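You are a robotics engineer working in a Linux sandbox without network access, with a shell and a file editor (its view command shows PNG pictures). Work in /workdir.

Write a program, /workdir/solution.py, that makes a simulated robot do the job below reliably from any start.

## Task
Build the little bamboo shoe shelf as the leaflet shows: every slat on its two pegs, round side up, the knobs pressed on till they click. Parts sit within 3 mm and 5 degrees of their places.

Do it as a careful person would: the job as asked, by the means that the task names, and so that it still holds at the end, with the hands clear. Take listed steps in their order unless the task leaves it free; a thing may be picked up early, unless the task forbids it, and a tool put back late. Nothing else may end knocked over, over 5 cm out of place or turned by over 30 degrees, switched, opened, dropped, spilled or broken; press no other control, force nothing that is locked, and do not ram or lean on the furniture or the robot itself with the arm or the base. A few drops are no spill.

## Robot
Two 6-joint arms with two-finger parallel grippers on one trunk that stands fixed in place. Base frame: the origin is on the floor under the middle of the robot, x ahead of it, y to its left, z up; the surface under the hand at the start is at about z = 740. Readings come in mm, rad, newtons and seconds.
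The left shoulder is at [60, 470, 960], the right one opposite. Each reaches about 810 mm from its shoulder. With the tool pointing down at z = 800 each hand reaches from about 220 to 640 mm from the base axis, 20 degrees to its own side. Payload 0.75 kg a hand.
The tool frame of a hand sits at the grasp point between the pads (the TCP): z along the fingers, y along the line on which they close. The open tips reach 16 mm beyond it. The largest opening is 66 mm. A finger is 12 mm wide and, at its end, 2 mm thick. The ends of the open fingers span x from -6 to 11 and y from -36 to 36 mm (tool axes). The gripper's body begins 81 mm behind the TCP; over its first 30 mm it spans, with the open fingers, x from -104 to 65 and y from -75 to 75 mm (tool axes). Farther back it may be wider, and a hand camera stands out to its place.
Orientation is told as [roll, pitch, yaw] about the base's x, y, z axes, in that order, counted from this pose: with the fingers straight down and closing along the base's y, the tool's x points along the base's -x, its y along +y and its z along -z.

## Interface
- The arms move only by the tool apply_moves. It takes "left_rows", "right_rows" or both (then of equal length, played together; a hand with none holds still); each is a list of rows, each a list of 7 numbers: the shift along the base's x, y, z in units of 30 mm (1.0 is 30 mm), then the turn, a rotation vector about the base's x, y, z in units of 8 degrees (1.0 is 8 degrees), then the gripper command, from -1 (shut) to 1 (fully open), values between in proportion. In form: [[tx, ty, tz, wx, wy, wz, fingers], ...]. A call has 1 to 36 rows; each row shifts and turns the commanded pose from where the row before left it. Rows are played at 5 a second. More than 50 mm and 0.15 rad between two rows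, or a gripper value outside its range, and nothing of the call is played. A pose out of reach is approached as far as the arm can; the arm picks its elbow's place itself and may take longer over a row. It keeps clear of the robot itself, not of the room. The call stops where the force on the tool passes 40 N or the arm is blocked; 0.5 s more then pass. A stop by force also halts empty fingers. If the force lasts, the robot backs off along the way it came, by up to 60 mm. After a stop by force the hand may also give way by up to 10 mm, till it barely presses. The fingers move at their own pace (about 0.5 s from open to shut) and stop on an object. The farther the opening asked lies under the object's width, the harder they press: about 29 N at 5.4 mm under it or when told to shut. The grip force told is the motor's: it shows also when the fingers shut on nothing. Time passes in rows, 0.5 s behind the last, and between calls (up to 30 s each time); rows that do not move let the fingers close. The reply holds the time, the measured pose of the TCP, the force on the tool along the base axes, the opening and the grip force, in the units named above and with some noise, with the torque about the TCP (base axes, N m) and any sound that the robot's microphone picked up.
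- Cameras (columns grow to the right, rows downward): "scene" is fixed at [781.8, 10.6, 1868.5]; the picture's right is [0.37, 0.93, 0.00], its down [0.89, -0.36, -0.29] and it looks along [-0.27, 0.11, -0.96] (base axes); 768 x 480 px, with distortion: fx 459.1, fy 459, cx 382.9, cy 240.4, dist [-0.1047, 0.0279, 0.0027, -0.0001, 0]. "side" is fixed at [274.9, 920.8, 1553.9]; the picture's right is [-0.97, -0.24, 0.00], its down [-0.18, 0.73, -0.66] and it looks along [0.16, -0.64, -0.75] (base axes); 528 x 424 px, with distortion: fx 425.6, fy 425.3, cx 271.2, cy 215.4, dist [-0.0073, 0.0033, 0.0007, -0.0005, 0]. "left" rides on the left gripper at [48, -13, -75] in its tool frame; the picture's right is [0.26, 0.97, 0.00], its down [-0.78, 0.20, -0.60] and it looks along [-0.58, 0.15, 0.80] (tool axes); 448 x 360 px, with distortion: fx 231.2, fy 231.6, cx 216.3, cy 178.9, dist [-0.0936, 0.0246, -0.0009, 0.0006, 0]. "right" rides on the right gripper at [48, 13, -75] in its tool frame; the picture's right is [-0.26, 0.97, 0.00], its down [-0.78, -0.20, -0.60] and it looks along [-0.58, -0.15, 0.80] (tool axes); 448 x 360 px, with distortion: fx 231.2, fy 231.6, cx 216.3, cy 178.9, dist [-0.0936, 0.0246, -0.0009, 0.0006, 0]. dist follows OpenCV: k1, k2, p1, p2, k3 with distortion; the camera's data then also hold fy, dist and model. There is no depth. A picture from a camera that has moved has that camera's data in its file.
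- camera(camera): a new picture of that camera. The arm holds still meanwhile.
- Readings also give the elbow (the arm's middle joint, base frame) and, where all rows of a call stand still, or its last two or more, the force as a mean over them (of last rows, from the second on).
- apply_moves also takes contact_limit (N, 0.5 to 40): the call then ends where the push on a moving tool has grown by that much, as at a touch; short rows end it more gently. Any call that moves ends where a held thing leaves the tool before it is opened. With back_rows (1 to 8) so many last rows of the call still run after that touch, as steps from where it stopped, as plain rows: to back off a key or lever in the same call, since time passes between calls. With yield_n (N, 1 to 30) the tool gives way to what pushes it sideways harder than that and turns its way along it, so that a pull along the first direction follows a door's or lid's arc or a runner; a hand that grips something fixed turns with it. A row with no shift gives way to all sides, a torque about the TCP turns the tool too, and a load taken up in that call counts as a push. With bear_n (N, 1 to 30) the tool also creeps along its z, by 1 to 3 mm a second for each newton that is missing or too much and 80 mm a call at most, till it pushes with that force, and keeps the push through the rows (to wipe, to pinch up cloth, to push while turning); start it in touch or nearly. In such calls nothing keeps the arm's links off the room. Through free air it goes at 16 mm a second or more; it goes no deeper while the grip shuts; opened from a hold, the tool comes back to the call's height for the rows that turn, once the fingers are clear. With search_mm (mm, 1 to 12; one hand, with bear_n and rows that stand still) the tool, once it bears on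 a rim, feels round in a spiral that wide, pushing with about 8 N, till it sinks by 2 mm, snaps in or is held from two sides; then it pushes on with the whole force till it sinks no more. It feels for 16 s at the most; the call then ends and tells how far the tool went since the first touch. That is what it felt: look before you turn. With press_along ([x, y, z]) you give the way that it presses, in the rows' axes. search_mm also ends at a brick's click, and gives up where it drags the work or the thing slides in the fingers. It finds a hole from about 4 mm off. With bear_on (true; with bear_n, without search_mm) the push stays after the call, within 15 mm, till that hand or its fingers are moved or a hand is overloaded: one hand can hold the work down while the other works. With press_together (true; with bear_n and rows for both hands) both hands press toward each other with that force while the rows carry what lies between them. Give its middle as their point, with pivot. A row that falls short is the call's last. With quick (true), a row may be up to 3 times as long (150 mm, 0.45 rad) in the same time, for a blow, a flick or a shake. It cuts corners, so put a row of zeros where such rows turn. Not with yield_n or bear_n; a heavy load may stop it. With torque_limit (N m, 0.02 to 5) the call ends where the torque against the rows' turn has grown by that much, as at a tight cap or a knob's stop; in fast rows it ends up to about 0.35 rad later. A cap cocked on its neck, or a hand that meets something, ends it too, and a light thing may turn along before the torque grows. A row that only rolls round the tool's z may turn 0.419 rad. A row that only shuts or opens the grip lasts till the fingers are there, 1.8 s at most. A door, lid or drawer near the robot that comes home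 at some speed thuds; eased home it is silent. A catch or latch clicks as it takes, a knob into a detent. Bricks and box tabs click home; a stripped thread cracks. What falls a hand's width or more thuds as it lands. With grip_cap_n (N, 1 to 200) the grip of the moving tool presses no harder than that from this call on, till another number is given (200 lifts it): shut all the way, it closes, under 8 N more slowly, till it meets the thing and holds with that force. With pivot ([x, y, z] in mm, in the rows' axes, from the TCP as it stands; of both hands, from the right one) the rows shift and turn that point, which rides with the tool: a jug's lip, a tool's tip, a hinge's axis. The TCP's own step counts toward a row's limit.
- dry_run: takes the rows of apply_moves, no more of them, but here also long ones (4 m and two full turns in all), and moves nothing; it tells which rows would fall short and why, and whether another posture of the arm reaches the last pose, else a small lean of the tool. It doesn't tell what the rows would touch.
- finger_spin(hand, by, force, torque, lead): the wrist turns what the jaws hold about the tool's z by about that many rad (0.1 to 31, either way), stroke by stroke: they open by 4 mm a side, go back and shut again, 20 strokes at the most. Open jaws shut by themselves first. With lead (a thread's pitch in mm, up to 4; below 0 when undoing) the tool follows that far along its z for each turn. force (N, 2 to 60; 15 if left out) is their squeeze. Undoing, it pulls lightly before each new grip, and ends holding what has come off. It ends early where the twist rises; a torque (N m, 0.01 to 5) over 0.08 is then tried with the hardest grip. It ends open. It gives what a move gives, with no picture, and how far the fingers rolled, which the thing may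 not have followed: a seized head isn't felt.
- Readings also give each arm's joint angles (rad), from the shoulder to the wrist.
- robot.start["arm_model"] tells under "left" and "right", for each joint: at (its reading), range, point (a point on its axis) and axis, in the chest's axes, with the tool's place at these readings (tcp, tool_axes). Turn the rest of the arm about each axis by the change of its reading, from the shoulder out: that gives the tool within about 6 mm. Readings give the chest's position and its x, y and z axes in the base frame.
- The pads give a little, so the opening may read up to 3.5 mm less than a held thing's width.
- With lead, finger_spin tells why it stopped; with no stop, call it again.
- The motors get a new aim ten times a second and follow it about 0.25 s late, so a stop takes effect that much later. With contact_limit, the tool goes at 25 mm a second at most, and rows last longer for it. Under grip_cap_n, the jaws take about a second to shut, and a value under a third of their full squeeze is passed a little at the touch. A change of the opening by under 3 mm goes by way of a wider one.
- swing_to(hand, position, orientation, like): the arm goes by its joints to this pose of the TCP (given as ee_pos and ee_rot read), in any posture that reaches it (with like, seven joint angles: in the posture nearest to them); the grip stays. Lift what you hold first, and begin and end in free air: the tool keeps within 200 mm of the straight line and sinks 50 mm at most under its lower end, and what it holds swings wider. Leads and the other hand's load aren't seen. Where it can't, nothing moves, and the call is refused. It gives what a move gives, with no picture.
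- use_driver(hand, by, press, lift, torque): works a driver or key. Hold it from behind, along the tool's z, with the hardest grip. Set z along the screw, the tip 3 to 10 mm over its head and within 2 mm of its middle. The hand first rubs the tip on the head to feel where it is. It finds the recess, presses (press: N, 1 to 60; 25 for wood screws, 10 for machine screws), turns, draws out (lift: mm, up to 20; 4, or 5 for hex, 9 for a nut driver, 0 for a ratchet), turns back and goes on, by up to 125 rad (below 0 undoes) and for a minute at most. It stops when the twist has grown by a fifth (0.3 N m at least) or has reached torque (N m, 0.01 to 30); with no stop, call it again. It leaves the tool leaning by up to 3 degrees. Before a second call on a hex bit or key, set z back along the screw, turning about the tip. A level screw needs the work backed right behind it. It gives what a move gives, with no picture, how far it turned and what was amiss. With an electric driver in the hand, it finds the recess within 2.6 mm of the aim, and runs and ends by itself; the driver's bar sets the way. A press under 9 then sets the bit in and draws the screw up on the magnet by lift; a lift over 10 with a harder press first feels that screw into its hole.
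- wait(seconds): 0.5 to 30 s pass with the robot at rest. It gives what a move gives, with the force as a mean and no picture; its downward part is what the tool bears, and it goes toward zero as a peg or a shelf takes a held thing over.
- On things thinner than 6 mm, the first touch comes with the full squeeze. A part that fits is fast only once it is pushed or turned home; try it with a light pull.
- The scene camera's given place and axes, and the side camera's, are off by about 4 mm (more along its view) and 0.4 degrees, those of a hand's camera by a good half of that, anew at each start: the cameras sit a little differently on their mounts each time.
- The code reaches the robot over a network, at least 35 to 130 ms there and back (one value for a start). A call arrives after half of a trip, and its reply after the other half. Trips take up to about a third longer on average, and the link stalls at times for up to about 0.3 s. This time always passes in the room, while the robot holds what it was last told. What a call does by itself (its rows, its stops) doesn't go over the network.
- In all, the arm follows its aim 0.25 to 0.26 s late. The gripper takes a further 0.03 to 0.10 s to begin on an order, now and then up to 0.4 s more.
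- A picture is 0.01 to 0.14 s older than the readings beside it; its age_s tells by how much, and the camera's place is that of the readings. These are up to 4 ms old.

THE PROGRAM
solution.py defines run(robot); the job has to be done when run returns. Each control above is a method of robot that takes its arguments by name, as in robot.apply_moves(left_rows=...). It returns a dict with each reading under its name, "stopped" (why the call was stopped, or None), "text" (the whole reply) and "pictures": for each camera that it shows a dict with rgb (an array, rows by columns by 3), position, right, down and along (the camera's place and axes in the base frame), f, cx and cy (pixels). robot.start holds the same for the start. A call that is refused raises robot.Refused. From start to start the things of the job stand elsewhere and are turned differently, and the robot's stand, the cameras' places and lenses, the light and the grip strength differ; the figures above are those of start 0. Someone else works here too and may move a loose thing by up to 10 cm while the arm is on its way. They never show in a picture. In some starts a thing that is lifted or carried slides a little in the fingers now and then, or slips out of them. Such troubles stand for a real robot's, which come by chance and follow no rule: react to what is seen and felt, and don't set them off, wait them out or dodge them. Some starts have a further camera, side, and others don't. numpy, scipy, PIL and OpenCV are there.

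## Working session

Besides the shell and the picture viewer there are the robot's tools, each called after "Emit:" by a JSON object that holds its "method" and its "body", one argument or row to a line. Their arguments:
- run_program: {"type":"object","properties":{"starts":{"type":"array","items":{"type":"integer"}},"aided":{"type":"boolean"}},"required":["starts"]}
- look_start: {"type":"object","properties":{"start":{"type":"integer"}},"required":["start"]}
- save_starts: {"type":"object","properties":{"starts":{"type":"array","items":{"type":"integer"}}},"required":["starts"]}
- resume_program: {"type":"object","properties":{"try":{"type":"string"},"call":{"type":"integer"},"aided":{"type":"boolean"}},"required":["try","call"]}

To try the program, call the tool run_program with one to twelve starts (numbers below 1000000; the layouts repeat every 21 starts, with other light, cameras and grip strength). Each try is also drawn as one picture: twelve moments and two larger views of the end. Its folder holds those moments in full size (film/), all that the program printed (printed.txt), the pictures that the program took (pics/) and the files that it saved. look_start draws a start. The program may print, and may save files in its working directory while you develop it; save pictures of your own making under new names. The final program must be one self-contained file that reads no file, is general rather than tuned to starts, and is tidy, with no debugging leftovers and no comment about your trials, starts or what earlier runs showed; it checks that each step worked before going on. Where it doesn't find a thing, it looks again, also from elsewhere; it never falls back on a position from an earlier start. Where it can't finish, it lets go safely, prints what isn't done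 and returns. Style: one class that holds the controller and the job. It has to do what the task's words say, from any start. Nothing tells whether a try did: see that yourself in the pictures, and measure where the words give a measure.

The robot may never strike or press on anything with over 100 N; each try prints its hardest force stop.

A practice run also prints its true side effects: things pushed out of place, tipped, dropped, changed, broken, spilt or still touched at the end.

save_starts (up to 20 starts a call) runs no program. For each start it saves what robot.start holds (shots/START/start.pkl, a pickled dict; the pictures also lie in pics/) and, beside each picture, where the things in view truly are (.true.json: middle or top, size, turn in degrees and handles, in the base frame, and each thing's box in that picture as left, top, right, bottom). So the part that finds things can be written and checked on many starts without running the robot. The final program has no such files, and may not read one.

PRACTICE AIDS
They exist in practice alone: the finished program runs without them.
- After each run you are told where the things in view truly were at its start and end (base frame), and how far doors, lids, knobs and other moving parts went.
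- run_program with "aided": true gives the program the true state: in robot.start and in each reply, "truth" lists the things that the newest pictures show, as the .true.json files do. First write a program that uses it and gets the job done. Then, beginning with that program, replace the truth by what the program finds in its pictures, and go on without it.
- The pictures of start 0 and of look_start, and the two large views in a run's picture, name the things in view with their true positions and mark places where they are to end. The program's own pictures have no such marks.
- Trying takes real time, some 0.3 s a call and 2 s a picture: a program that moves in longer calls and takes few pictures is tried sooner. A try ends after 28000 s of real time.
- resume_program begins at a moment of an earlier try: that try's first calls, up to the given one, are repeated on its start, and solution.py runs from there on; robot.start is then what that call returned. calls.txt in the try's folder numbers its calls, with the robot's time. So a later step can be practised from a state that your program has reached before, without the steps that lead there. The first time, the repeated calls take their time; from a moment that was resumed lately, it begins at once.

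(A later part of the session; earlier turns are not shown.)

```bash
cd /workdir; cat src/b_vision.py
```

```text
# ---------------------------------------------------------------- pictures

def camera_pose(picture):
    left, _, right = np.linalg.svd(np.c_[picture["right"], picture["down"], picture["along"]])
    pose = shift(*picture["position"])
    pose[:3, :3] = left @ right
    return pose


def project(picture, points):
    """Pixels of points given in the camera's frame; those behind it or far aside land off the picture."""
    depth = np.maximum(points[..., 2], 1.0)
    x, y = (np.clip(points[..., axis] / depth, -1.6, 1.6) for axis in (X, Y))
    k1, k2, p1, p2, k3 = picture.get("dist", np.zeros(5))
    r2 = x * x + y * y
    radial = 1 + k1 * r2 + k2 * r2 ** 2 + k3 * r2 ** 3
    column = picture["f"] * (x * radial + 2 * p1 * x * y + p2 * (r2 + 2 * x * x)) + picture["cx"]
    row = picture.get("fy", picture["f"]) * (y * radial + p1 * (r2 + 2 * y * y) + 2 * p2 * x * y) + picture["cy"]
    return np.where(((points[..., 2] > 12) & (r2 < 2.2))[..., None], np.stack([column, row], -1), -1000.0)


def inside(picture, pixels, border=0):
    return ((pixels >= border) & (pixels <= np.array(picture["rgb"].shape[1::-1]) - 1 - border)).all(-1)


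def sample(image, pixels):
    pixels = pixels.astype(np.float32)
    return cv2.remap(image, pixels[..., 0], pixels[..., 1], cv2.INTER_LINEAR, borderMode=cv2.BORDER_REPLICATE)


def balanced(picture, camera):
    """The picture scaled so that the table is middle grey, and the colours that the materials then have."""
    image = picture["rgb"].astype(np.float32)
    pixels = project(picture, apply(inv(camera), [*product(range(270, 690, 12), range(-500, 600, 12), [TABLE_Z])]))
    columns, rows = pixels[inside(picture, pixels)].astype(int).T
    colours = image[rows, columns]
    colours = colours[(np.ptp(colours, axis=1) < 0.25 * colours.max(1)) & (colours.max(1) > 65)]
    table = np.median(colours, axis=0) if len(colours) > 20 else np.percentile(image, 70, axis=(0, 1))
    # Where the table is burnt out, the black fingers tell the exposure.
    exposure = np.where(table < 250, table / 128, max(2.0, np.percentile(image, 10) / 32))
    return image * (128 / table).astype(np.float32), np.minimum(COLOURS * exposure, 255) * 128 / table


def first_hits(eye, rays, owners, scene):
    """Distance and material of the first solid along each ray, apart from the ray's own solid."""
    depth, material = np.full(len(rays), 1e5), np.full(len(rays), TABLE)
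    for number, (shape, pose) in enumerate(scene):
        origin, ways = apply(inv(pose), [eye])[0], rays @ pose[:3, :3]
        for index, solid in enumerate(shape.solids):
            centre = solid.centre - origin
            near = centre @ centre - (ways @ centre) ** 2 < solid.radius ** 2
            near = np.flatnonzero(near & (owners != 100 * number + index))
            if len(near):
                slope = ways[near] @ solid.planes[:, :3].T + 1e-12
                reach = -(solid.planes[:, :3] @ origin + solid.planes[:, 3]) / slope
                enter, leave = np.where(slope < 0, reach, 0).max(1), np.where(slope >= 0, reach, 1e5).min(1)
                hit = (enter < leave) & (enter < depth[near])
                depth[near[hit]], material[near[hit]] = enter[hit], solid.material
    return depth.reshape(3, -1), material.reshape(3, -1)


def pick_out(edges, which):
    return Record(**{name: values[which] for name, values in vars(edges).items()})


def outline(view, camera, scene, spacing=3, only=None):
    """Points on the visible outlines of the scene's (shape, pose) pairs, some pixels apart."""
    picture, rows = view.picture, [np.zeros((0, 16))]
    for number, (shape, pose) in enumerate(scene):
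        if only is None or number in only:
            relative = inv(camera) @ pose
            sight = shape.samples[:, :3] - inv(relative)[:3, 3]
            rim = ((sight * shape.samples[:, 6:9]).sum(1) > 0) != ((sight * shape.samples[:, 9:12]).sum(1) > 0)
            rim &= shape.samples[:, 14] * picture["f"] > 4 * norm(sight, axis=1)
            found, outward = shape.samples[rim], unit(np.cross(shape.samples[rim, 3:6], sight[rim]))
            outward *= np.sign((outward * (found[:, 6:9] + found[:, 9:12])).sum(1))[:, None]
            rows.append(np.c_[found[:, :3], apply(relative, found[:, :3]), found[:, 3:6] @ relative[:3, :3].T,
                              outward @ relative[:3, :3].T, np.full(len(found), number), found[:, 12:14],
                              np.abs(found[:, 3:6]).argmax(1)])
    rows = np.vstack(rows)
    rows = rows[inside(picture, project(picture, rows[:, 3:6]), 5)]
    cells = np.c_[project(picture, rows[:, 3:6]) // spacing, rows[:, 12:14]]
    rows = rows[np.unique(cells @ [1e9, 1e6, 1e3, 1], return_index=True)[1]]
    local, seen, tangent, outward = rows[:, :3], rows[:, 3:6], rows[:, 6:9], rows[:, 9:12]
    owner, solid, material, direction = rows[:, 12:].astype(int).T
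    pixel, distance = project(picture, seen), norm(seen, axis=1)
    normal = unit(project(picture, seen + 0.05 * tangent) - pixel)[:, ::-1] * [1, -1]
    normal *= np.sign((normal * (project(picture, seen + 0.05 * outward) - pixel)).sum(1))[:, None]
    aside = outward * (2.5 * distance / picture["f"])[:, None]
    rays = unit(np.vstack([seen, seen + aside, seen - aside])) @ camera[:3, :3].T
    depth, behind = first_hits(camera[:3, 3], rays, np.tile(100 * owner + solid, 3), scene)
    weights = contrast(view.palette[material], view.palette[behind[1]])
    clear = (depth[0] > distance - 1.2) & (depth[1:].min(0) > distance * (1 - 7 / picture["f"]) - 6)
    return pick_out(Record(local=local, pixel=pixel, normal=normal, weights=weights, owner=owner,
                           material=material, behind=behind[1], direction=direction), clear & weights.any(1))


def edge_offsets(view, edges, pixels, reach):
    """How far along its normal each edge really lies (pixels), and how clearly it shows (0 to 1)."""
    steps = np.arange(-4 - np.ceil(reach.max()), 5 + np.ceil(reach.max()))
    line = pixels[:, None] + steps[:, None] * edges.normal[:, None]
    tangent = edges.normal[:, None, ::-1] * [1, -1]
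    colours = sum(sample(view.image, line + k * tangent) for k in (-1, 0, 1)) / 3
    # Where only the table is expected behind an edge, anything may be there: go by the colour that is seen.
    seen = contrast(view.palette[edges.material], colours[np.arange(len(line)), np.searchsorted(steps, reach + 1.5)])
    weights = np.where(((edges.behind == TABLE) & seen.any(1))[:, None], seen, edges.weights)
    drop = -4 * gaussian_filter1d((colours * weights[:, None]).sum(2), 1.0, axis=1, order=1, mode="nearest")
    before, at, after, steps = drop[:, :-2], drop[:, 1:-1], drop[:, 2:], steps[1:-1]
    peak = (at >= before) & (at > after) & (at > 0.15) & (np.abs(steps) <= reach[:, None] + 0.5)
    score = peak * at * np.exp(-0.5 * (steps / reach[:, None]) ** 2)
    best = np.arange(len(score)), score.argmax(1)
    fraction = 0.5 * (before - after)[best] / np.minimum((before - 2 * at + after)[best], -1e-6)
    return steps[best[1]] + np.clip(fraction, -1, 1), (score[best] > 0) * np.minimum(at[best] / 0.8, 1)


def edge_scores(view, edges, pixels, blur):
    """How well the edges agree with the blurred picture, for each of many guesses at their pixels."""
    if blur not in view.gradients:
        view.gradients[blur] = np.gradient(cv2.GaussianBlur(view.image, (0, 0), blur), axis=(1, 0))
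    drop = -sum((sample(gradient, pixels) * (edges.weights * edges.normal[:, [axis]]).astype(np.float32)).sum(-1)
                for axis, gradient in enumerate(view.gradients[blur]))
    return (np.clip(2.5 * np.hypot(blur, 1.2) * drop, -0.3, 0.8) * inside(view.picture, pixels)).mean(-1)


def pixel_slopes(view, camera, points, normals):
    """How a twist of the points in the base frame moves their pixels along the normals."""
    seen = apply(inv(camera), points)
    pixels = project(view.picture, seen)
    slopes = np.stack([((project(view.picture, seen + 0.01 * axis) - pixels) * normals).sum(1) * 100
                       for axis in camera[:3, :3]], 1)
    return pixels, np.c_[slopes, np.cross(points, slopes)]


# ---------------------------------------------------------------- the table seen from above

CELL = 2.5
MAP_X, MAP_Y = np.mgrid[180:860:CELL, -780:780:CELL]
# Colour from above, height of the top, footprint (x, y, half x, half y) and the yaws to try.
PATTERNS = {
    "frame": ((135, 80, 50), 28, [(way * RAIL_X, 0, 13, 162) for way in (-1, 1)]
              + [(0, way * HOLE_Y, 94, 14) for way in (-1, 1)], np.arange(-40, 41, 2) * DEG),
    "holder": ((165, 122, 80), 25, [(0, 0, 34, 111)], np.arange(-90, 90, 4) * DEG),
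    "rail": ((135, 80, 50), 14, [(0, 0, 13, 162)], np.arange(-90, 90, 2) * DEG),
    "slat": ((200, 145, 84), 6, [(0, 0, 85, 11.7)], np.arange(-90, 90, 3) * DEG),
    "knob": ((68, 44, 36), 15, [(0, 0, 10.5, 10.5)], [0.0]),
}


def map_pixels(view, camera, height):
    return project(view.picture, apply(inv(camera), np.dstack([MAP_X, MAP_Y, 0 * MAP_X + TABLE_Z + height])))


def likeness(image, colour):
    """How much each pixel looks like this colour, allowing for shade and gloss (0 to 1)."""
    error = image - colour
    spread = np.outer(colour, colour) / 36 + 18 ** 2 + 64 * np.eye(3)
    return np.exp(-(((error @ inv(spread)) * error).sum(-1) / 9) ** 2).astype(np.float32)


def on_map(array, points):
    cells = np.round((points[..., :2] - [MAP_X[0, 0], MAP_Y[0, 0]]) / CELL).astype(int)
    cells = np.clip(cells, 0, np.array(array.shape) - 1)
    return array[cells[..., 0], cells[..., 1]]


def footprint(rectangles, yaw, grow):
    """Mask of rectangles (x, y, half x, half y), grown and turned, with the origin in its middle."""
    cells = int(max(np.hypot(abs(x) + half_x, abs(y) + half_y) for x, y, half_x, half_y in rectangles) / CELL) + 8
    u, v = np.mgrid[-cells:cells + 1, -cells:cells + 1] * CELL
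    u, v = u * np.cos(yaw) + v * np.sin(yaw), v * np.cos(yaw) - u * np.sin(yaw)
    return np.any([(abs(u - x) <= half_x + grow) & (abs(v - y) <= half_y + grow)
                   for x, y, half_x, half_y in rectangles], axis=0)


def match(plan, rectangles, yaws, surround=1.0):
    """For each cell the best score, and its yaw, of a pattern that is filled inside and empty around."""
    best, best_yaw = np.full(plan.shape, -1.0), np.zeros(plan.shape)
    for yaw in yaws:
        core = footprint(rectangles, yaw, -2)
        ring = footprint(rectangles, yaw, 10) & ~footprint(rectangles, yaw, 4)
        kernel = (core / core.sum() - surround * ring / ring.sum()).astype(np.float32)
        score = cv2.filter2D(plan, -1, kernel, borderType=cv2.BORDER_CONSTANT)
        best_yaw[score > best], best = yaw, np.maximum(best, score)
    return best, best_yaw


def peaks(score, yaws, count, floor, apart=14):
    """Poses on the table at the highest peaks of a score."""
    score, poses = score.copy(), []
    while len(poses) < count and score.max() > floor:
        cell = np.unravel_index(score.argmax(), score.shape)
        poses.append(flat(MAP_X[cell], MAP_Y[cell], yaws[cell]))
        score[np.hypot(MAP_X - MAP_X[cell], MAP_Y - MAP_Y[cell]) < apart] = -1
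    return poses


def covered(view, camera, scene):
    """Mask of the picture's pixels that the scene's (shape, pose) pairs take up."""
    mask = np.zeros(view.image.shape[:2], np.float32)
    for shape, pose in scene:
        for solid in shape.solids:
            pixels = project(view.picture, apply(inv(camera) @ pose, solid.corners))
            if pixels.min() > -1000:
                cv2.fillConvexPoly(mask, cv2.convexHull(pixels.round().astype(np.int32)), 1)
    return mask


def leaflet_boxes(view, camera):
    """Boxes (pose, half size) for the white leaflets, which lean away from the robot."""
    pixels = map_pixels(view, camera, 16)
    image = sample(view.image, pixels)
    paper = (image.min(2) > 150) & (np.ptp(image, axis=2) < 0.26 * image.max(2)) & inside(view.picture, pixels)
    paper = cv2.morphologyEx((paper & (MAP_X > 560)).astype(np.uint8), cv2.MORPH_OPEN, np.ones((3, 3), np.uint8))
    boxes = []
    for contour in cv2.findContours(paper, cv2.RETR_EXTERNAL, cv2.CHAIN_APPROX_SIMPLE)[0]:
        hull = cv2.approxPolyDP(cv2.convexHull(contour), 3, True)[:, 0]
        corners = np.c_[MAP_X[hull[:, 1], 0], MAP_Y[0, hull[:, 0]]]
        sides = [(a, b) for a, b in zip(corners, np.roll(corners, 1, 0))
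                 if abs(b[1] - a[1]) > max(90, 1.5 * abs(b[0] - a[0])) and a[0] + b[0] < 2 * corners[:, 0].mean()]
        if sides and cv2.contourArea(hull) > 1200:
            a, b = max(sides, key=lambda side: norm(side[1] - side[0]))
            foot = flat(*(a + b) / 2, np.arctan((a[0] - b[0]) / (b[1] - a[1])), TABLE_Z + 16)
            boxes.append((foot @ turn(Y, 30 * DEG) @ shift(12, 0, 140), np.array([16, norm(b - a) / 2 + 8, 160])))
    return boxes
```

```bash
cd /workdir; cat src/c_state.py src/d_motion.py
```

```text
# ---------------------------------------------------------------- the builder

def doubt(along=0.0, across=None, up=None, roll=0.0, pitch=None, yaw=None):
    """Standard deviations of a pose; those left out repeat the first of their three."""
    return np.array([along, along if across is None else across, along if up is None else up,
                     roll, roll if pitch is None else pitch, roll if yaw is None else yaw])


ON_TABLE = doubt(4, up=0.15, roll=0.002, yaw=0.04)
ARM_WANDER = doubt(0.5, roll=0.002)


class Trouble(Exception):
    """A step did not work out; the job goes on from what is then seen."""


class ShelfBuilder:
    def __init__(self, robot):
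        self.robot = robot
        self.models, self.grasps = models(), {kind: grasp_table(kind) for kind in WIDTH}
        self.mean, self.cov, self.random = np.zeros(0), np.zeros((0, 0)), np.random.default_rng(0)
        self.cameras = {name: self.new_camera(picture, camera_pose(picture), doubt(3, roll=0.005))
                        for name, picture in robot.start["pictures"].items() if name in ("scene", "side")}
        self.arms = [self.new_arm("left", 1), self.new_arm("right", -1)]
        counts = {"frame": 1, "holder": 1, "post": 4, "rail": 2, "slat": 10, "knob": 4}
        self.parts = [self.new_body(kind, None, doubt()) for kind, count in counts.items() for _ in range(count)]
        self.frame, self.holder = self.parts[:2]
        self.steps = self.leaflet_steps()
        self.holder_seats = [self.new_seat("post", self.holder, shift(0, (k - 1.5) * HOLDER_PITCH, 7))
                             for k in range(4)]
        self.seats = sum(self.steps, self.holder_seats)
        for post, seat in zip(self.parts[2:], self.holder_seats):
            post.seat, seat.part = seat, post
        self.leaflets, self.clutter, self.table_front = [], None, None

    def new_arm(self, name, side):
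        start, chain = self.robot.start, self.robot.start["arm_model"][name]
        tool = self.read_tool(start, name)
        shoulder = shift(*np.add(start["chest position"], chain["point"][1]).round())
        angles = joint_angles(inv(shoulder) @ tool)
        arm = Record(name=name, side=side, shoulder=shoulder, angles=angles, command=tool, way=np.zeros(6),
                     opening=start[name + "_opening"], asked=FULL_OPENING, load=None, parked=False,
                     offset=self.new_unknowns([0.04] * 6),
                     flex=self.new_unknowns([0, 0.005, 0.006, 0.012, 0.012, 0]),
                     base=self.new_unknowns(doubt(2, roll=0.004)), wander=self.new_unknowns(ARM_WANDER))
        mount = inv(tool) @ camera_pose(start["pictures"][name])
        self.cameras[name] = self.new_camera(start["pictures"][name], mount, doubt(2.5, roll=0.005), arm)
        arm.fingers = [self.new_body(kind, shift(y=way * arm.opening / 2), doubt(0.5, roll=0.003), arm)
                       for kind, way in (("finger-", -1), ("finger+", 1))]
        return arm

    def new_camera(self, picture, pose, spread, arm=None):
        """Besides its pose, a camera has an unknown swell (pixels) of each material's outline."""
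        camera, glare = self.new_body("camera", pose, spread, arm), np.mean(picture["rgb"] > 250)
        camera.swell = self.new_unknowns((0.12 + 2 * glare) * (np.arange(len(COLOURS)) != TABLE))
        return camera

    def new_body(self, kind, pose, spread, arm=None):
        """Anything with a pose: in the base frame or, if an arm bears it, in that arm's tool frame."""
        return Record(kind=kind, shape=self.models.get(kind), home=pose, slot=self.new_unknowns(spread), arm=arm,
                      seat=None, lost=pose is None, number=len(self.mean))

    @staticmethod
    def new_seat(kind, base, place, anchors=()):
        """A part's place on the frame or holder; anchors are the (seat, point) pairs that it goes onto."""
        return Record(kind=kind, base=base, place=place, anchors=anchors, part=None, name=(base.kind, *place[:3, 3]))

    def leaflet_steps(self):
        frame, rows = self.frame, np.arange(-2, 3) * PEG_PITCH
        shoulder = FRAME_TOP - POST_FOOT + POST_SHOULDER
        tip, peg = (0, 0, POST_LENGTH), RAIL_TOP + PEG_LENGTH
        lower = [self.new_seat("slat", frame, shift(0, y, FRAME_TOP)) for y in rows]
        posts = [self.new_seat("post", frame, shift(x, y, FRAME_TOP - POST_FOOT))
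                 for x in (RAIL_X, -RAIL_X) for y in (-HOLE_Y, HOLE_Y)]
        rails = [self.new_seat("rail", frame, shift(pair[0].place[0, 3], 0, shoulder), [(post, tip) for post in pair])
                 for pair in (posts[:2], posts[2:])]
        knobs = [self.new_seat("knob", frame, shift(*post.place[:2, 3], shoulder + RAIL_TOP), [(post, tip)])
                 for post in posts]
        upper = [self.new_seat("slat", frame, shift(0, y, shoulder + RAIL_TOP), [(rail, (0, y, peg)) for rail in rails])
                 for y in rows]
        return [lower, posts, rails, knobs, upper]

    # ------------------------------------------------------------ what is known

    def new_unknowns(self, spread):
        slot = slice(len(self.mean), len(self.mean) + len(spread))
        self.mean, self.cov = np.pad(self.mean, (0, len(spread))), np.pad(self.cov, (0, len(spread)))
        self.cov[slot, slot] = np.diag(np.square(spread))
        return slot

    def true_links(self, arm, angles):
        bent = angles + self.mean[arm.offset] + self.mean[arm.flex] * gravity_torques(angles)
        shoulder = nudge(arm.shoulder, self.mean[arm.base])
        return [shoulder @ frame for frame in links(bent)]

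    def tool(self, arm):
        return nudge(self.true_links(arm, arm.angles)[-1], self.mean[arm.wander])

    def angles_for(self, arm, tool):
        """The joint readings at which the tool truly has this pose."""
        wander = nudge(np.eye(4), -self.mean[arm.wander])
        tool = np.array(tool)
        tool[..., :3, :3], tool[..., :3, 3] = wander[:3, :3] @ tool[..., :3, :3], tool[..., :3, 3] + wander[:3, 3]
        angles = joint_angles(inv(nudge(arm.shoulder, self.mean[arm.base])) @ tool) - self.mean[arm.offset]
        return angles - self.mean[arm.flex] * gravity_torques(angles - self.mean[arm.flex] * gravity_torques(angles))

    def own_pose(self, body):
        return nudge(body.home, self.mean[body.slot])

    def pose(self, body):
        return self.tool(body.arm) @ self.own_pose(body) if body.arm else self.own_pose(body)

    def tool_twist(self, arm):
        frames, twist = self.true_links(arm, arm.angles), np.zeros((6, len(self.mean)))
        joints = np.array([np.r_[np.cross(frame[:3, 3], axis), axis] for frame, axis in zip(frames, joint_axes(frames))])
        twist[:, arm.offset], twist[:, arm.flex] = joints.T, joints.T * gravity_torques(arm.angles)
        twist[:, arm.base], twist[:, arm.wander] = to_twist(arm.shoulder[:3, 3]), to_twist(frames[-1][:3, 3])
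        return twist

    def twist(self, body):
        """How the body's pose in the base frame depends on the unknowns."""
        twist = self.tool_twist(body.arm) if body.arm else np.zeros((6, len(self.mean)))
        twist[:, body.slot] = to_twist(self.pose(body)[:3, 3], self.tool(body.arm)[:3, :3] if body.arm else np.eye(3))
        return twist

    def set_pose(self, body, pose, spread, link=None):
        """Starts a body afresh; link tells how its error follows from the errors of the other unknowns."""
        link = np.zeros((6, len(self.mean))) if link is None else link
        shared = link @ self.cov
        self.cov[body.slot], self.cov[:, body.slot] = shared, shared.T
        self.cov[body.slot, body.slot] = shared @ link.T + np.diag(np.square(spread))
        body.home, body.lost, self.mean[body.slot] = pose, False, 0

    def family(self, body):
        return [body] + [seat.part for seat in self.seats if seat.base is body and seat.part]

    def loosen(self, body, spread):
        """Allows that a body has moved a little, together with all that sits on it."""
        effect, centre = np.zeros((len(self.mean), 6)), PAD if body.arm else self.own_pose(body)[:3, 3]
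        for member in self.family(body):
            effect[member.slot] = solve(to_twist(self.own_pose(member)[:3, 3]), to_twist(centre))
        self.cov += (effect * np.square(spread)) @ effect.T

    def put_in_seat(self, part, seat, pose=None):
        pose = self.seat_pose(seat) if pose is None else pose
        play = doubt(0.7, up=0.3, roll=0.006, yaw=0.006)
        part.arm, part.seat, seat.part = None, seat, part
        self.set_pose(part, pose, play, solve(to_twist(pose[:3, 3]), self.twist(seat.base)))

    def seat_pose(self, seat):
        """Where a part has to go, given how the parts that it rests on really stand."""
        base = self.pose(seat.base)
        pose = base @ seat.place
        if seat.anchors and all(support.part for support, _ in seat.anchors):
            drawn = np.array([apply(base @ support.place, [point])[0] for support, point in seat.anchors])
            real = np.array([apply(self.pose(support.part), [point])[0] for support, point in seat.anchors])
            yaw = np.cross(unit(drawn[1] - drawn[0]), unit(real[1] - real[0]))[Z] if len(real) > 1 else 0
            pose = nudge(pose, [*(real - drawn).mean(0)[:2], 0, 0, 0, yaw])
        return pose

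    # ------------------------------------------------------------ looking

    def take_picture(self, name):
        picture, camera = self.robot.camera(camera=name)["pictures"][name], self.cameras[name]
        if camera.arm:
            self.note_tool(camera.arm, camera_pose(picture) @ inv(camera.home))
        image, palette = balanced(picture, self.pose(camera))
        return Record(picture=picture, camera=camera, image=image, palette=palette, gradients={})

    def visible_bodies(self, view):
        return [part for part in self.parts if not part.lost] + (view.camera.arm.fingers if view.camera.arm else [])

    def outlines(self, view, chosen, spacing=3):
        """Outline points of the chosen bodies, with their places in the base frame."""
        numbers = [body.number for body in chosen]
        bodies = chosen + [body for body in self.visible_bodies(view) if body.number not in numbers]
        scene = [(body.shape, self.pose(body)) for body in bodies]
        return outline(view, self.pose(view.camera), scene, spacing, range(len(chosen)))

    def edge_points(self, edges, bodies):
        poses = np.array([self.pose(body) for body in bodies])[edges.owner]
        return apply(poses, edges.local[:, None])[:, 0]

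    def fit(self, view, bodies, prior):
        """Moves the estimate from the prior till the bodies' outlines lie on the picture's edges.

        Returns the covariance that results and, for each body, how well the picture bears it out.
        """
        for stage in range(3):
            edges = self.outlines(view, bodies) if stage != 1 else edges
            if len(edges.owner) < 10:
                return self.cov, {}
            pixels, slopes = pixel_slopes(view, self.pose(view.camera), self.edge_points(edges, bodies), edges.normal)
            rows, camera_twist = np.zeros((len(pixels), len(prior))), self.twist(view.camera)
            for index in np.unique(edges.owner):
                rows[edges.owner == index] = slopes[edges.owner == index] @ (self.twist(bodies[index]) - camera_twist)
            swell = np.eye(len(COLOURS))[edges.material] - np.eye(len(COLOURS))[edges.behind]
            rows[:, view.camera.swell] = swell
            pixels = pixels + (swell @ self.mean[view.camera.swell])[:, None] * edges.normal
            reach = np.clip(3 * np.sqrt(np.abs(((rows @ self.cov) * rows).sum(1))), 2.5, (12, 5, 2.5)[stage])
            offsets, clarity = edge_offsets(view, edges, pixels, reach)
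            group = edges.owner * len(COLOURS) + edges.material
            trust = clarity / (0.35 ** 2 + 0.1 ** 2 * np.bincount(group)[group])
            step = np.zeros(len(prior))
            for softness in (1, 0.5, 0.3, 0.25, 0.25):
                weighted = rows.T * trust / (1 + np.square((offsets - rows @ step) / (softness * reach)))
                gain = np.eye(len(prior)) + self.cov @ (weighted @ rows)
                step = prior - self.mean + solve(gain, self.cov @ (weighted @ (offsets + rows @ (self.mean - prior))))
            self.mean = self.mean + step
        view.edges, view.good = edges, (clarity > 0.25) & (np.abs(offsets - rows @ step) < 1.3)
        support = {}
        for index in np.unique(edges.owner):
            mine = edges.owner == index
            sets = [view.good[mine & (edges.direction == axis)] for axis in (X, Y, Z)]
            if mine.sum() >= 10:
                worst = min([found.mean() for found in sets if len(found) >= 12] + [view.good[mine].mean()])
                support[bodies[index].number] = Record(share=view.good[mine].mean(), worst=worst, points=mine.sum())
        cov = solve(gain, self.cov)
        return (cov + cov.T) / 2, support

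    def seek(self, view, bodies, widen=1.0):
        """Tries many poses of these bodies, moving as one against the camera, and adopts the best."""
        draws = self.random.standard_normal((900, 6)) * (np.arange(900) > 0)[:, None]
        for scale in widen * np.array([1.1, 0.45, 0.2]):
            edges = self.outlines(view, bodies, 6)
            if len(edges.owner) < 6:
                return
            edges = pick_out(edges, slice(None, None, 1 + len(edges.owner) // 250))
            points, camera = self.edge_points(edges, bodies), self.pose(view.camera)
            twist = self.twist(bodies[np.bincount(edges.owner).argmax()]) - self.twist(view.camera)
            spread = twist @ self.cov @ twist.T + np.diag([1e-6] * 3 + [1e-12] * 3)
            guesses = scale * draws @ np.linalg.cholesky(spread).T
            moved = points + guesses[:, None, :3] + np.cross(guesses[:, None, 3:], points)
            pixels = project(view.picture, apply(inv(camera), moved))
            blur = int(np.clip(np.median(norm(pixels - pixels[0], axis=2)) / 4, 1, 5))
            best = guesses[edge_scores(view, edges, pixels, blur).argmax()]
            self.mean = self.mean + self.cov @ twist.T @ solve(spread, best)

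    def look(self, name, watched=()):
        """Updates the estimate from a new picture and returns how well it bears out each body.

        Watched are (body, spread) pairs: a body that doesn't match is sought as far as its spread allows.
        """
        view = self.take_picture(name)
        bodies, prior = self.visible_bodies(view), self.mean
        standing = [body for body in bodies if not body.arm]
        cov, support = self.fit(view, bodies, prior)
        for widen in (0, 1.2, 2):
            best = self.mean, cov, support
            if self.agreement(standing, support) > 0.86:
                break
            if widen:
                self.mean = prior
                self.seek(view, standing, widen)
            cov, support = self.fit(view, bodies, prior)
            if self.agreement(standing, support) < self.agreement(standing, best[2]):
                self.mean, cov, support = best
        for body, spread in watched:
            if body.number in support and support[body.number].worst < 0.55:
                cov, support = self.seek_again(view, body, spread, prior, cov, support)
        view.support = support
        if self.agreement(standing, support) < 0.4:
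            self.mean, view.support = prior, {}
            return view
        matched = [body for body in bodies if body.number in support and support[body.number].share > 0.4]
        self.cov = self.fit(view, matched, prior)[0] if len(matched) < len(support) and matched else cov
        return view

    def seek_again(self, view, body, spread, prior, cov, support):
        """Seeks one body more widely; keeps the outcome only if it matches the picture better."""
        mean, before = self.mean, self.cov.copy()
        self.cov = cov.copy()
        self.loosen(body, spread)
        self.seek(view, self.family(body))
        self.cov = before.copy()
        self.loosen(body, spread)
        new_cov, new_support = self.fit(view, self.visible_bodies(view), prior)
        old, new = support[body.number], new_support.get(body.number)
        if new and new.share + new.worst > old.share + old.worst + 0.15 and new.share > 0.5:
            return new_cov, new_support
        self.mean, self.cov = mean, before
        return cov, support

    @staticmethod
    def agreement(bodies, support):
        seen = [support[body.number] for body in bodies if body.number in support]
        return np.average([s.share for s in seen], weights=[np.sqrt(s.points) for s in seen]) if seen else 1.0

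    @staticmethod
    def confirmed(view, body):
        support = view.support.get(body.number)
        return bool(support and support.share > 0.5 and support.share + support.worst > 0.8)

    # ------------------------------------------------------------ moving

    @staticmethod
    def read_tool(reply, name):
        roll, pitch, yaw = reply[name + "_ee_rot"]
        return shift(*reply[name + "_ee_pos"]) @ turn(Z, yaw) @ turn(Y, pitch) @ turn(X, roll) @ turn(Y, np.pi)

    def note_tool(self, arm, reading):
        """Takes in a new reading; the part of the arm's error that no model explains drifts with the way gone."""
        way = gap(reading, arm.shoulder @ links(arm.angles)[-1])
        kept = np.exp(-norm(way[:3]) / 200 - norm(way[3:]))
        self.mean[arm.wander] *= kept
        self.cov[arm.wander] *= kept
        self.cov[:, arm.wander] *= kept
        self.cov[arm.wander, arm.wander] += (1 - kept ** 2) * np.diag(np.square(ARM_WANDER))
        arm.angles = joint_angles(inv(arm.shoulder) @ reading)

    def play(self, arm, commands, rest=2, **options):
        """Commands these tool poses, one a row, then rests; raises Trouble if the call is cut short."""
        commands, arm.parked = list(commands) + [commands[-1]] * rest, False
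        for first in range(0, len(commands), 36):
            rows = []
            for command in commands[first:first + 36]:
                step, arm.command = gap(command, arm.command), command
                rows.append([*step[:3] / 30, *step[3:] / (8 * DEG), 2 * arm.asked / FULL_OPENING - 1])
            reply = self.robot.apply_moves(**{arm.name + "_rows": np.array(rows).tolist()}, **options)
            reading, arm.opening = self.read_tool(reply, arm.name), reply[arm.name + "_opening"]
            for finger, way in zip(arm.fingers, (-1, 1)):
                finger.home = shift(y=way * arm.opening / 2)
            cut_short = reply["stopped"] or next((key for key in reply if "out of reach" in key), None)
            if cut_short or "bear_n" in options:
                arm.command, arm.way = reading, np.zeros(6)
            self.note_tool(arm, reading)
            if cut_short:
                raise Trouble(f"the {arm.name} arm stopped: {cut_short}")
        return reply

    def follow(self, arm, waypoints, pace=28.0):
        """Moves through joint readings, at so many mm a row, with each joint's aim set ahead by its friction."""
        path, last = [joint_angles(inv(arm.shoulder) @ arm.command)], arm.angles
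        for waypoint in waypoints:
            moving = np.abs(waypoint - last) > 0.4 * np.minimum(FRICTION, 0.004)
            way = np.where(moving, np.sign(waypoint - last), arm.way)
            path += self.between(path[-1], path[-1] + (way - arm.way) * FRICTION, 15)
            path += self.between(path[-1], path[-1] + moving * (waypoint - last), pace)
            arm.way, last = way, np.where(moving, waypoint, last)
        return self.play(arm, arm.shoulder @ links(np.array(path[1:] or path))[-1], rest=1)

    @staticmethod
    def between(start, end, pace):
        """Joint angles after start up to end, close enough together to be rows."""
        if np.abs(end - start).max() < 1e-5:
            return []
        tools = links(np.linspace(start, end, 11))[-1]
        steps = np.array([gap(b, a) for a, b in zip(tools, tools[1:])])
        count = 10 * max(norm(steps[:, :3], axis=1).max() / pace, norm(steps[:, 3:], axis=1).max() / 0.125)
        return list(np.linspace(start, end, int(count) + 2)[1:])

    def straight_to(self, arm, tool, pace=10.0):
        """Moves the tool along a straight line to a pose nearby."""
        now = self.tool(arm)
        step = gap(tool, now)
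        pieces = 1 + int(norm(step[:3]) // 45)
        waypoints = self.angles_for(arm, nudge(now, np.outer(np.arange(1, pieces + 1) / pieces, step)))
        return self.follow(arm, np.clip(waypoints, JOINT_LOW - 0.06, JOINT_HIGH + 0.04), pace)

    def miss(self, arm, tool, points):
        """How far these points of the tool frame are from where they belong; height counts less."""
        error = apply(tool, points) - apply(self.tool(arm), points)
        return max(norm(error[:, :2], axis=1).max(), 0.35 * np.abs(error[:, Z]).max())

    def ease_to(self, arm, tool, points, tolerance, tries):
        """Comes down to a pose till it is within tolerance; the same run-up each time makes friction repeat."""
        aim = goal = self.angles_for(arm, tool)
        way = np.where(self.angles_for(arm, shift(z=-5) @ tool) >= goal, 1, -1)
        for attempt in range(tries):
            self.follow(arm, [aim - way * RUN_UP, aim], 3)
            if self.miss(arm, tool, points) < tolerance:
                break
            aim = goal + (attempt + 1) / (attempt + 4) * (arm.angles - goal)

    def set_opening(self, arm, opening):
        arm.asked = opening
        return self.play(arm, [arm.command], rest=3)

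    def park(self, arm):
        """Swings the arm out to its own side, clear of the work and of the view from above."""
        if not arm.parked:
            self.travel(arm, np.array([1.35 * arm.side, -0.3, 1.75, 0, 1.69, 0]))
            arm.parked = True
```

```bash
cd /workdir; cat src/e_survey.py src/f_plan.py
```

```text
    # ------------------------------------------------------------ finding things

    def survey(self):
        """With both arms out of the way, checks all parts from above and looks for those that are gone."""
        for arm in self.arms:
            self.park(arm)
        view = self.look("scene")
        self.leaflets = leaflet_boxes(view, self.pose(view.camera))
        for part in self.parts:
            support = view.support.get(part.number)
            if not part.arm and not part.seat and support and support.share < 0.45:
                for member in self.family(part):
                    member.lost = True
        for kind in PATTERNS:
            self.find(view, [part for part in self.parts if part.kind == kind and part.lost])
        self.cov = self.fit(view, self.visible_bodies(view), self.mean)[0]
        self.map_room(view)

    def find(self, view, missing):
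        """Tries the places where the picture resembles the missing parts, which are all of one kind."""
        if not missing:
            return
        colour, height, rectangles, yaws = PATTERNS[missing[0].kind]
        camera = self.pose(view.camera)
        pixels = map_pixels(view, camera, height)
        taken = covered(view, camera, [(part.shape, self.pose(part)) for part in self.parts if not part.lost])
        plan = likeness(sample(view.image, pixels), colour) * (1 - sample(taken, pixels)) * inside(view.picture, pixels)
        score, best_yaws = match(plan, rectangles, yaws)
        for pose in peaks(score * self.bare_table(), best_yaws, len(missing) + 8, 0.25):
            if missing and self.try_pose(view, missing[0], pose):
                missing = missing[1:]

    def bare_table(self):
        """Mask of the map without what lies behind the leaflets' lower edges."""
        points = np.dstack([MAP_X, MAP_Y, 0 * MAP_X + TABLE_Z + 16])
        hidden = [(local[..., X] > -half[X]) & (np.abs(local[..., Y]) < half[Y])
                  for local, half in ((apply(inv(pose), points), half) for pose, half in self.leaflets)]
        return ~np.any(hidden + [MAP_X < 0], axis=0)

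    def try_pose(self, view, part, pose):
        """Puts a lost part at a pose on the table and keeps it there if the picture bears that out."""
        others = [other for other in self.parts if other.kind == part.kind and not other.lost]
        if any(self.room_around(part, pose, [other]) < -6 for other in others):
            return False
        mean = self.mean.copy()
        self.set_pose(part, pose, ON_TABLE * (2 if part is self.holder else 1))
        for member in self.family(part)[1:]:
            self.put_in_seat(member, member.seat, pose @ member.seat.place)
        prior = self.mean
        self.seek(view, self.family(part))
        support = self.fit(view, self.family(part), prior)[1]
        if part.number in support and self.agreement(self.family(part), support) > 0.6:
            poses, self.mean = [self.pose(member) for member in self.family(part)], mean
            for member, found in zip(self.family(part), poses):
                member.home, self.mean[member.slot] = found, 0
            return True
        for member in self.family(part):
            member.lost = True
        self.mean = mean
        return False

    def map_room(self, view):
        """Notes how far each spot of the table is from things that are no parts of the shelf."""
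        camera = self.pose(view.camera)
        pixels = map_pixels(view, camera, 10)
        image = sample(view.image, pixels)
        taken = covered(view, camera, [(part.shape, self.pose(part)) for part in self.parts if not part.lost])
        taken = sample(cv2.dilate(taken, np.ones((7, 7), np.uint8)), pixels) > 0.5
        grey = (np.ptp(image, axis=2) < 0.16 * image.max(2)) & (image.max(2) > 72) & (image.min(2) < 165)
        free = cv2.morphologyEx((grey | taken).astype(np.uint8), cv2.MORPH_CLOSE, np.ones((3, 3), np.uint8))
        self.clutter = CELL * cv2.distanceTransform(free * self.bare_table().astype(np.uint8), cv2.DIST_L2, 5)
        fronts = [apply(self.pose(part), part.shape.balls[:, :3])[:, X].min()
                  for part in self.parts if not part.lost and not part.arm]
        self.table_front = min(fronts + [self.table_front or 400])

    # ------------------------------------------------------------ planning

    def part_boxes(self, part, pose=None):
        pose = self.pose(part) if pose is None else pose
        return [(pose @ shift(*centre), half) for centre, half in part.shape.boxes]

    def obstacles(self, without=None, finished=False):
        """Boxes of all that stands around, now or as if the shelf were finished, and of the robot's stand."""
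        boxes = self.leaflets + [(arm.shoulder @ shift(z=-180), np.array([110, 110, 130])) for arm in self.arms]
        for part in self.parts:
            if part is not without and not part.lost and not part.arm and not (finished and part.kind == "post"):
                boxes = boxes + self.part_boxes(part)
        for seat in sum(self.steps[1:4], []) if finished else ():
            boxes = boxes + self.part_boxes(Record(shape=self.models[seat.kind]), self.seat_pose(seat))
        return boxes

    def room_around(self, part, poses, others):
        boxes = [box for other in others for box in self.part_boxes(other)]
        return ball_gaps(apply(poses, part.shape.balls[:, :3]), part.shape.balls[:, 3], boxes).min(-1)

    def arm_gaps(self, arm, angles, opening, boxes, load=None):
        """For each posture, the least spare room of the hand, the forearm and the load; also that over clutter."""
        frames = self.true_links(arm, angles)
        balls = hand_balls(arm.side, opening)
        if load:
            balls = np.vstack([balls, np.c_[apply(self.own_pose(load), load.shape.balls[:, :3]), load.shape.balls[:, 3:]]])
        forearm = [(0, 0, z, 42, 8) for z in range(0, 300, 50)]
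        centres = np.concatenate([apply(frames[6], balls[:, :3]), apply(frames[2], np.array(forearm)[:, :3])], -2)
        radii, margins = np.vstack([balls, forearm])[:, 3:].T
        height = centres[..., Z] - TABLE_Z - radii
        spare = np.minimum(ball_gaps(centres, radii, boxes), np.where(margins > 1, height, height + 4)) - margins
        if self.clutter is None:
            return spare.min(-1), spare.min(-1)
        return spare.min(-1), np.maximum(on_map(self.clutter, centres) - radii, height - 45).min(-1)

    def pose_costs(self, arm, tools, opening, lift, boxes):
        """How awkward it is to grasp or let go at each tool pose; infinite where the arm can't."""
        costs, which = np.full(len(tools), np.inf), np.arange(len(tools))
        wrists = tools[:, :3, 3] - HAND_LENGTH * tools[:, :3, 2] - arm.shoulder[:3, 3]
        which = which[norm(wrists, axis=1) < 625]
        costs[which] = 0
        for stage in (shift(z=lift) @ tools, tools @ shift(z=-BACK_OFF), tools):
            if len(which):
                angles = self.angles_for(arm, stage[which])
                spare = np.minimum(angles - JOINT_LOW, JOINT_HIGH - angles).min(1)
                costs[which] += np.where(spare > 0, 1.5 * np.square(np.maximum(1 - spare / 0.25, 0)), np.inf)
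                angles, which = angles[spare > 0], which[spare > 0]
            if len(which):
                room, over_clutter = self.arm_gaps(arm, angles, opening, boxes)
                costs[which] += np.where(room > 0, np.maximum(1 - room / 3, 0) + np.clip(-over_clutter / 8, 0, 3), np.inf)
                which = which[room > 0]
        return costs

    def place_costs(self, arm, kind, places, tools, boxes, opening=None):
        """Costs, by place, grasp and symmetric turn of the part, of having the tool at its place."""
        spins = self.grasps[kind].spins
        costs = [self.pose_costs(arm, (place.pose @ spins[None] @ tools[:, None]).reshape(-1, 4, 4),
                                 opening or WIDTH[kind] + 11, self.lift_height(kind, place.seat), boxes)
                 for place in places]
        return np.reshape(costs, (len(places), len(tools), len(spins)))

    @staticmethod
    def seat_depth(kind):
        return {"slat": PEG_LENGTH, "post": POST_FOOT, "rail": POST_LENGTH - POST_SHOULDER,
                "knob": POST_LENGTH - POST_SHOULDER - RAIL_TOP}[kind]

    def lift_height(self, kind, seat):
        return self.seat_depth(kind) + 22 if seat else 35

    def place_at(self, seat):
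        return Record(seat=seat, pose=self.seat_pose(seat), cost=0.0)

    def stopovers(self, part, boxes, goals):
        """Places where a part can wait for another grasp: free holes for a post, else free spots of the table."""
        if part.kind == "post":
            wanted = [goal.seat.name for goal in goals]
            return [self.place_at(seat) for seat in self.steps[1] + self.holder_seats
                    if not seat.part and seat.name not in wanted]
        yaws = {"slat": range(-90, 90, 15), "rail": range(-90, 90, 5), "knob": [0]}[part.kind]
        x, y, yaw = np.array([*product(np.arange(self.table_front, 660, 10), range(-500, 501, 15), yaws)]).T
        poses, balls = flat(x, y, yaw * DEG), part.shape.balls
        centres = apply(poses, balls[:, :3])
        room = (on_map(self.clutter, centres) - balls[:, 3]).min(1)
        room[centres[..., X].min(1) < self.table_front] = 0
        room[room > 10] = np.minimum(room[room > 10], ball_gaps(centres[room > 10], balls[:, 3], boxes).min(1))
        ends = centres[:, [0, -1] if part.kind != "rail" else balls[:, Y].argsort()[[0, -1]], :2]
        merit, places = np.where(room > 11, np.minimum(room, 30) - np.abs(y) / 25, -np.inf), []
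        while len(places) < 70 and merit.max() > -np.inf:
            best = merit.argmax()
            places.append(Record(seat=None, pose=poses[best], cost=max(0.0, 25 - room[best]) / 7))
            apart = [norm(ends - ends[best, order], axis=2).max(1) for order in ([0, 1], [1, 0])]
            merit[np.minimum(*apart) < 42] = -np.inf
        return places

    def onward_costs(self, part, goals, boxes, stopovers):
        """Each arm's cost of using each grasp at the stopovers and goals, and what is left to do from each."""
        table, places = self.grasps[part.kind], goals + stopovers
        tools, index = np.unique(table.held.round(6), axis=0, return_inverse=True)
        use = np.array([self.place_costs(arm, part.kind, places, tools, boxes).min(2)[:, index.ravel()]
                        for arm in self.arms])
        left = np.array([goal.cost for goal in goals] + [np.inf] * len(stopovers))
        for _ in range(2):
            once_held = (use + left[:, None]).min(1) + table.cost
            from_there = (use + once_held[:, None]).min((0, 2)) + [place.cost + 5 for place in places]
            left[len(goals):] = from_there[len(goals):]
        return Record(places=places, left=left, once_held=(use + left[:, None]).min(1))

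    def plan_move(self, part, goals, relay, finished=False):
        """The cheapest arm and grasp that bring a part to one of the goals, by way of stopovers if relay."""
        table, boxes = self.grasps[part.kind], self.obstacles(part, finished)
        here = [Record(seat=part.seat, pose=self.pose(part))]
        picks = np.zeros((2, len(table.cost), len(table.spins)))
        for (number, arm), opening in product(enumerate(self.arms), np.unique(table.opening)):
            same = table.opening == opening
            picks[number, same] = self.place_costs(arm, part.kind, here, table.approach[same], boxes, opening)[0]
        if not np.isfinite(picks).any():
            return Record(cost=np.inf)
        onward = self.onward_costs(part, goals, boxes, self.stopovers(part, boxes, goals) if relay else [])
        total = picks + (onward.once_held + table.cost)[..., None]
        number, grasp, spin = np.unravel_index(total.argmin(), total.shape)
        return Record(cost=total.min(), part=part, arm=self.arms[number], grasp=grasp, spin=table.spins[spin],
                      onward=onward)

    def plan_put(self, arm, onward):
        """The best place, and turn of the part there, for the load as it really sits in the fingers."""
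        part = arm.load
        usable = np.flatnonzero(np.isfinite(onward.left))
        costs = self.place_costs(arm, part.kind, [onward.places[k] for k in usable], inv(self.own_pose(part))[None],
                                 self.obstacles(part))[:, 0] + onward.left[usable, None]
        place, spin = np.unravel_index(costs.argmin(), costs.shape)
        return Record(cost=costs.min(), place=onward.places[usable[place]], spin=self.grasps[part.kind].spins[spin])

    def travel(self, arm, goal):
        """Moves to these joint readings through free air, raising the arm on the way as far as needed."""
        def raised(angles, amount):
            return np.clip(angles + amount * np.array([0, -1, 0.3, 0, 0.7, 0]), JOINT_LOW, JOINT_HIGH)

        if (np.minimum(goal - JOINT_LOW, JOINT_HIGH - goal) < -0.06).any():
            raise Trouble(f"the {arm.name} arm can't reach")
        amounts, share = (0, 0.06, 0.14, 0.25, 0.4, 0.6), np.linspace(0, 1, 25)
        routes = np.array([[arm.angles, raised(arm.angles, a), raised(goal, b), goal] for a, b in product(amounts, amounts)])
        postures = np.concatenate([routes[:, k, None] + share[::step, None] * (routes[:, k + 1] - routes[:, k])[:, None]
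                                   for k, step in enumerate((6, 1, 6))], 1)
        room = np.minimum(*self.arm_gaps(arm, postures, arm.asked if not arm.load else arm.opening,
                                         self.obstacles(), arm.load))
        steps = norm(np.diff(links(postures)[-1][..., :3, 3], axis=1), axis=2)
        cost = (steps * (1 + np.square(np.maximum(26 - room[:, 1:], 0) / 4))).sum(1)
        cost += 1000 * np.maximum(np.minimum(room[:, [0, -1]].min(1), 8) - room.min(1), 0)
        route = routes[cost.argmin()]
        if room[cost.argmin()].min() < min(room[0, 0], room[0, -1], 0) - 3:
            raise Trouble(f"no free way for the {arm.name} arm")
        self.follow(arm, [b for a, b in zip(route, route[1:]) if np.abs(b - a).max() > 1e-6] or [goal])
        arm.command = arm.shoulder @ links(arm.angles + arm.way * FRICTION)[-1]
```

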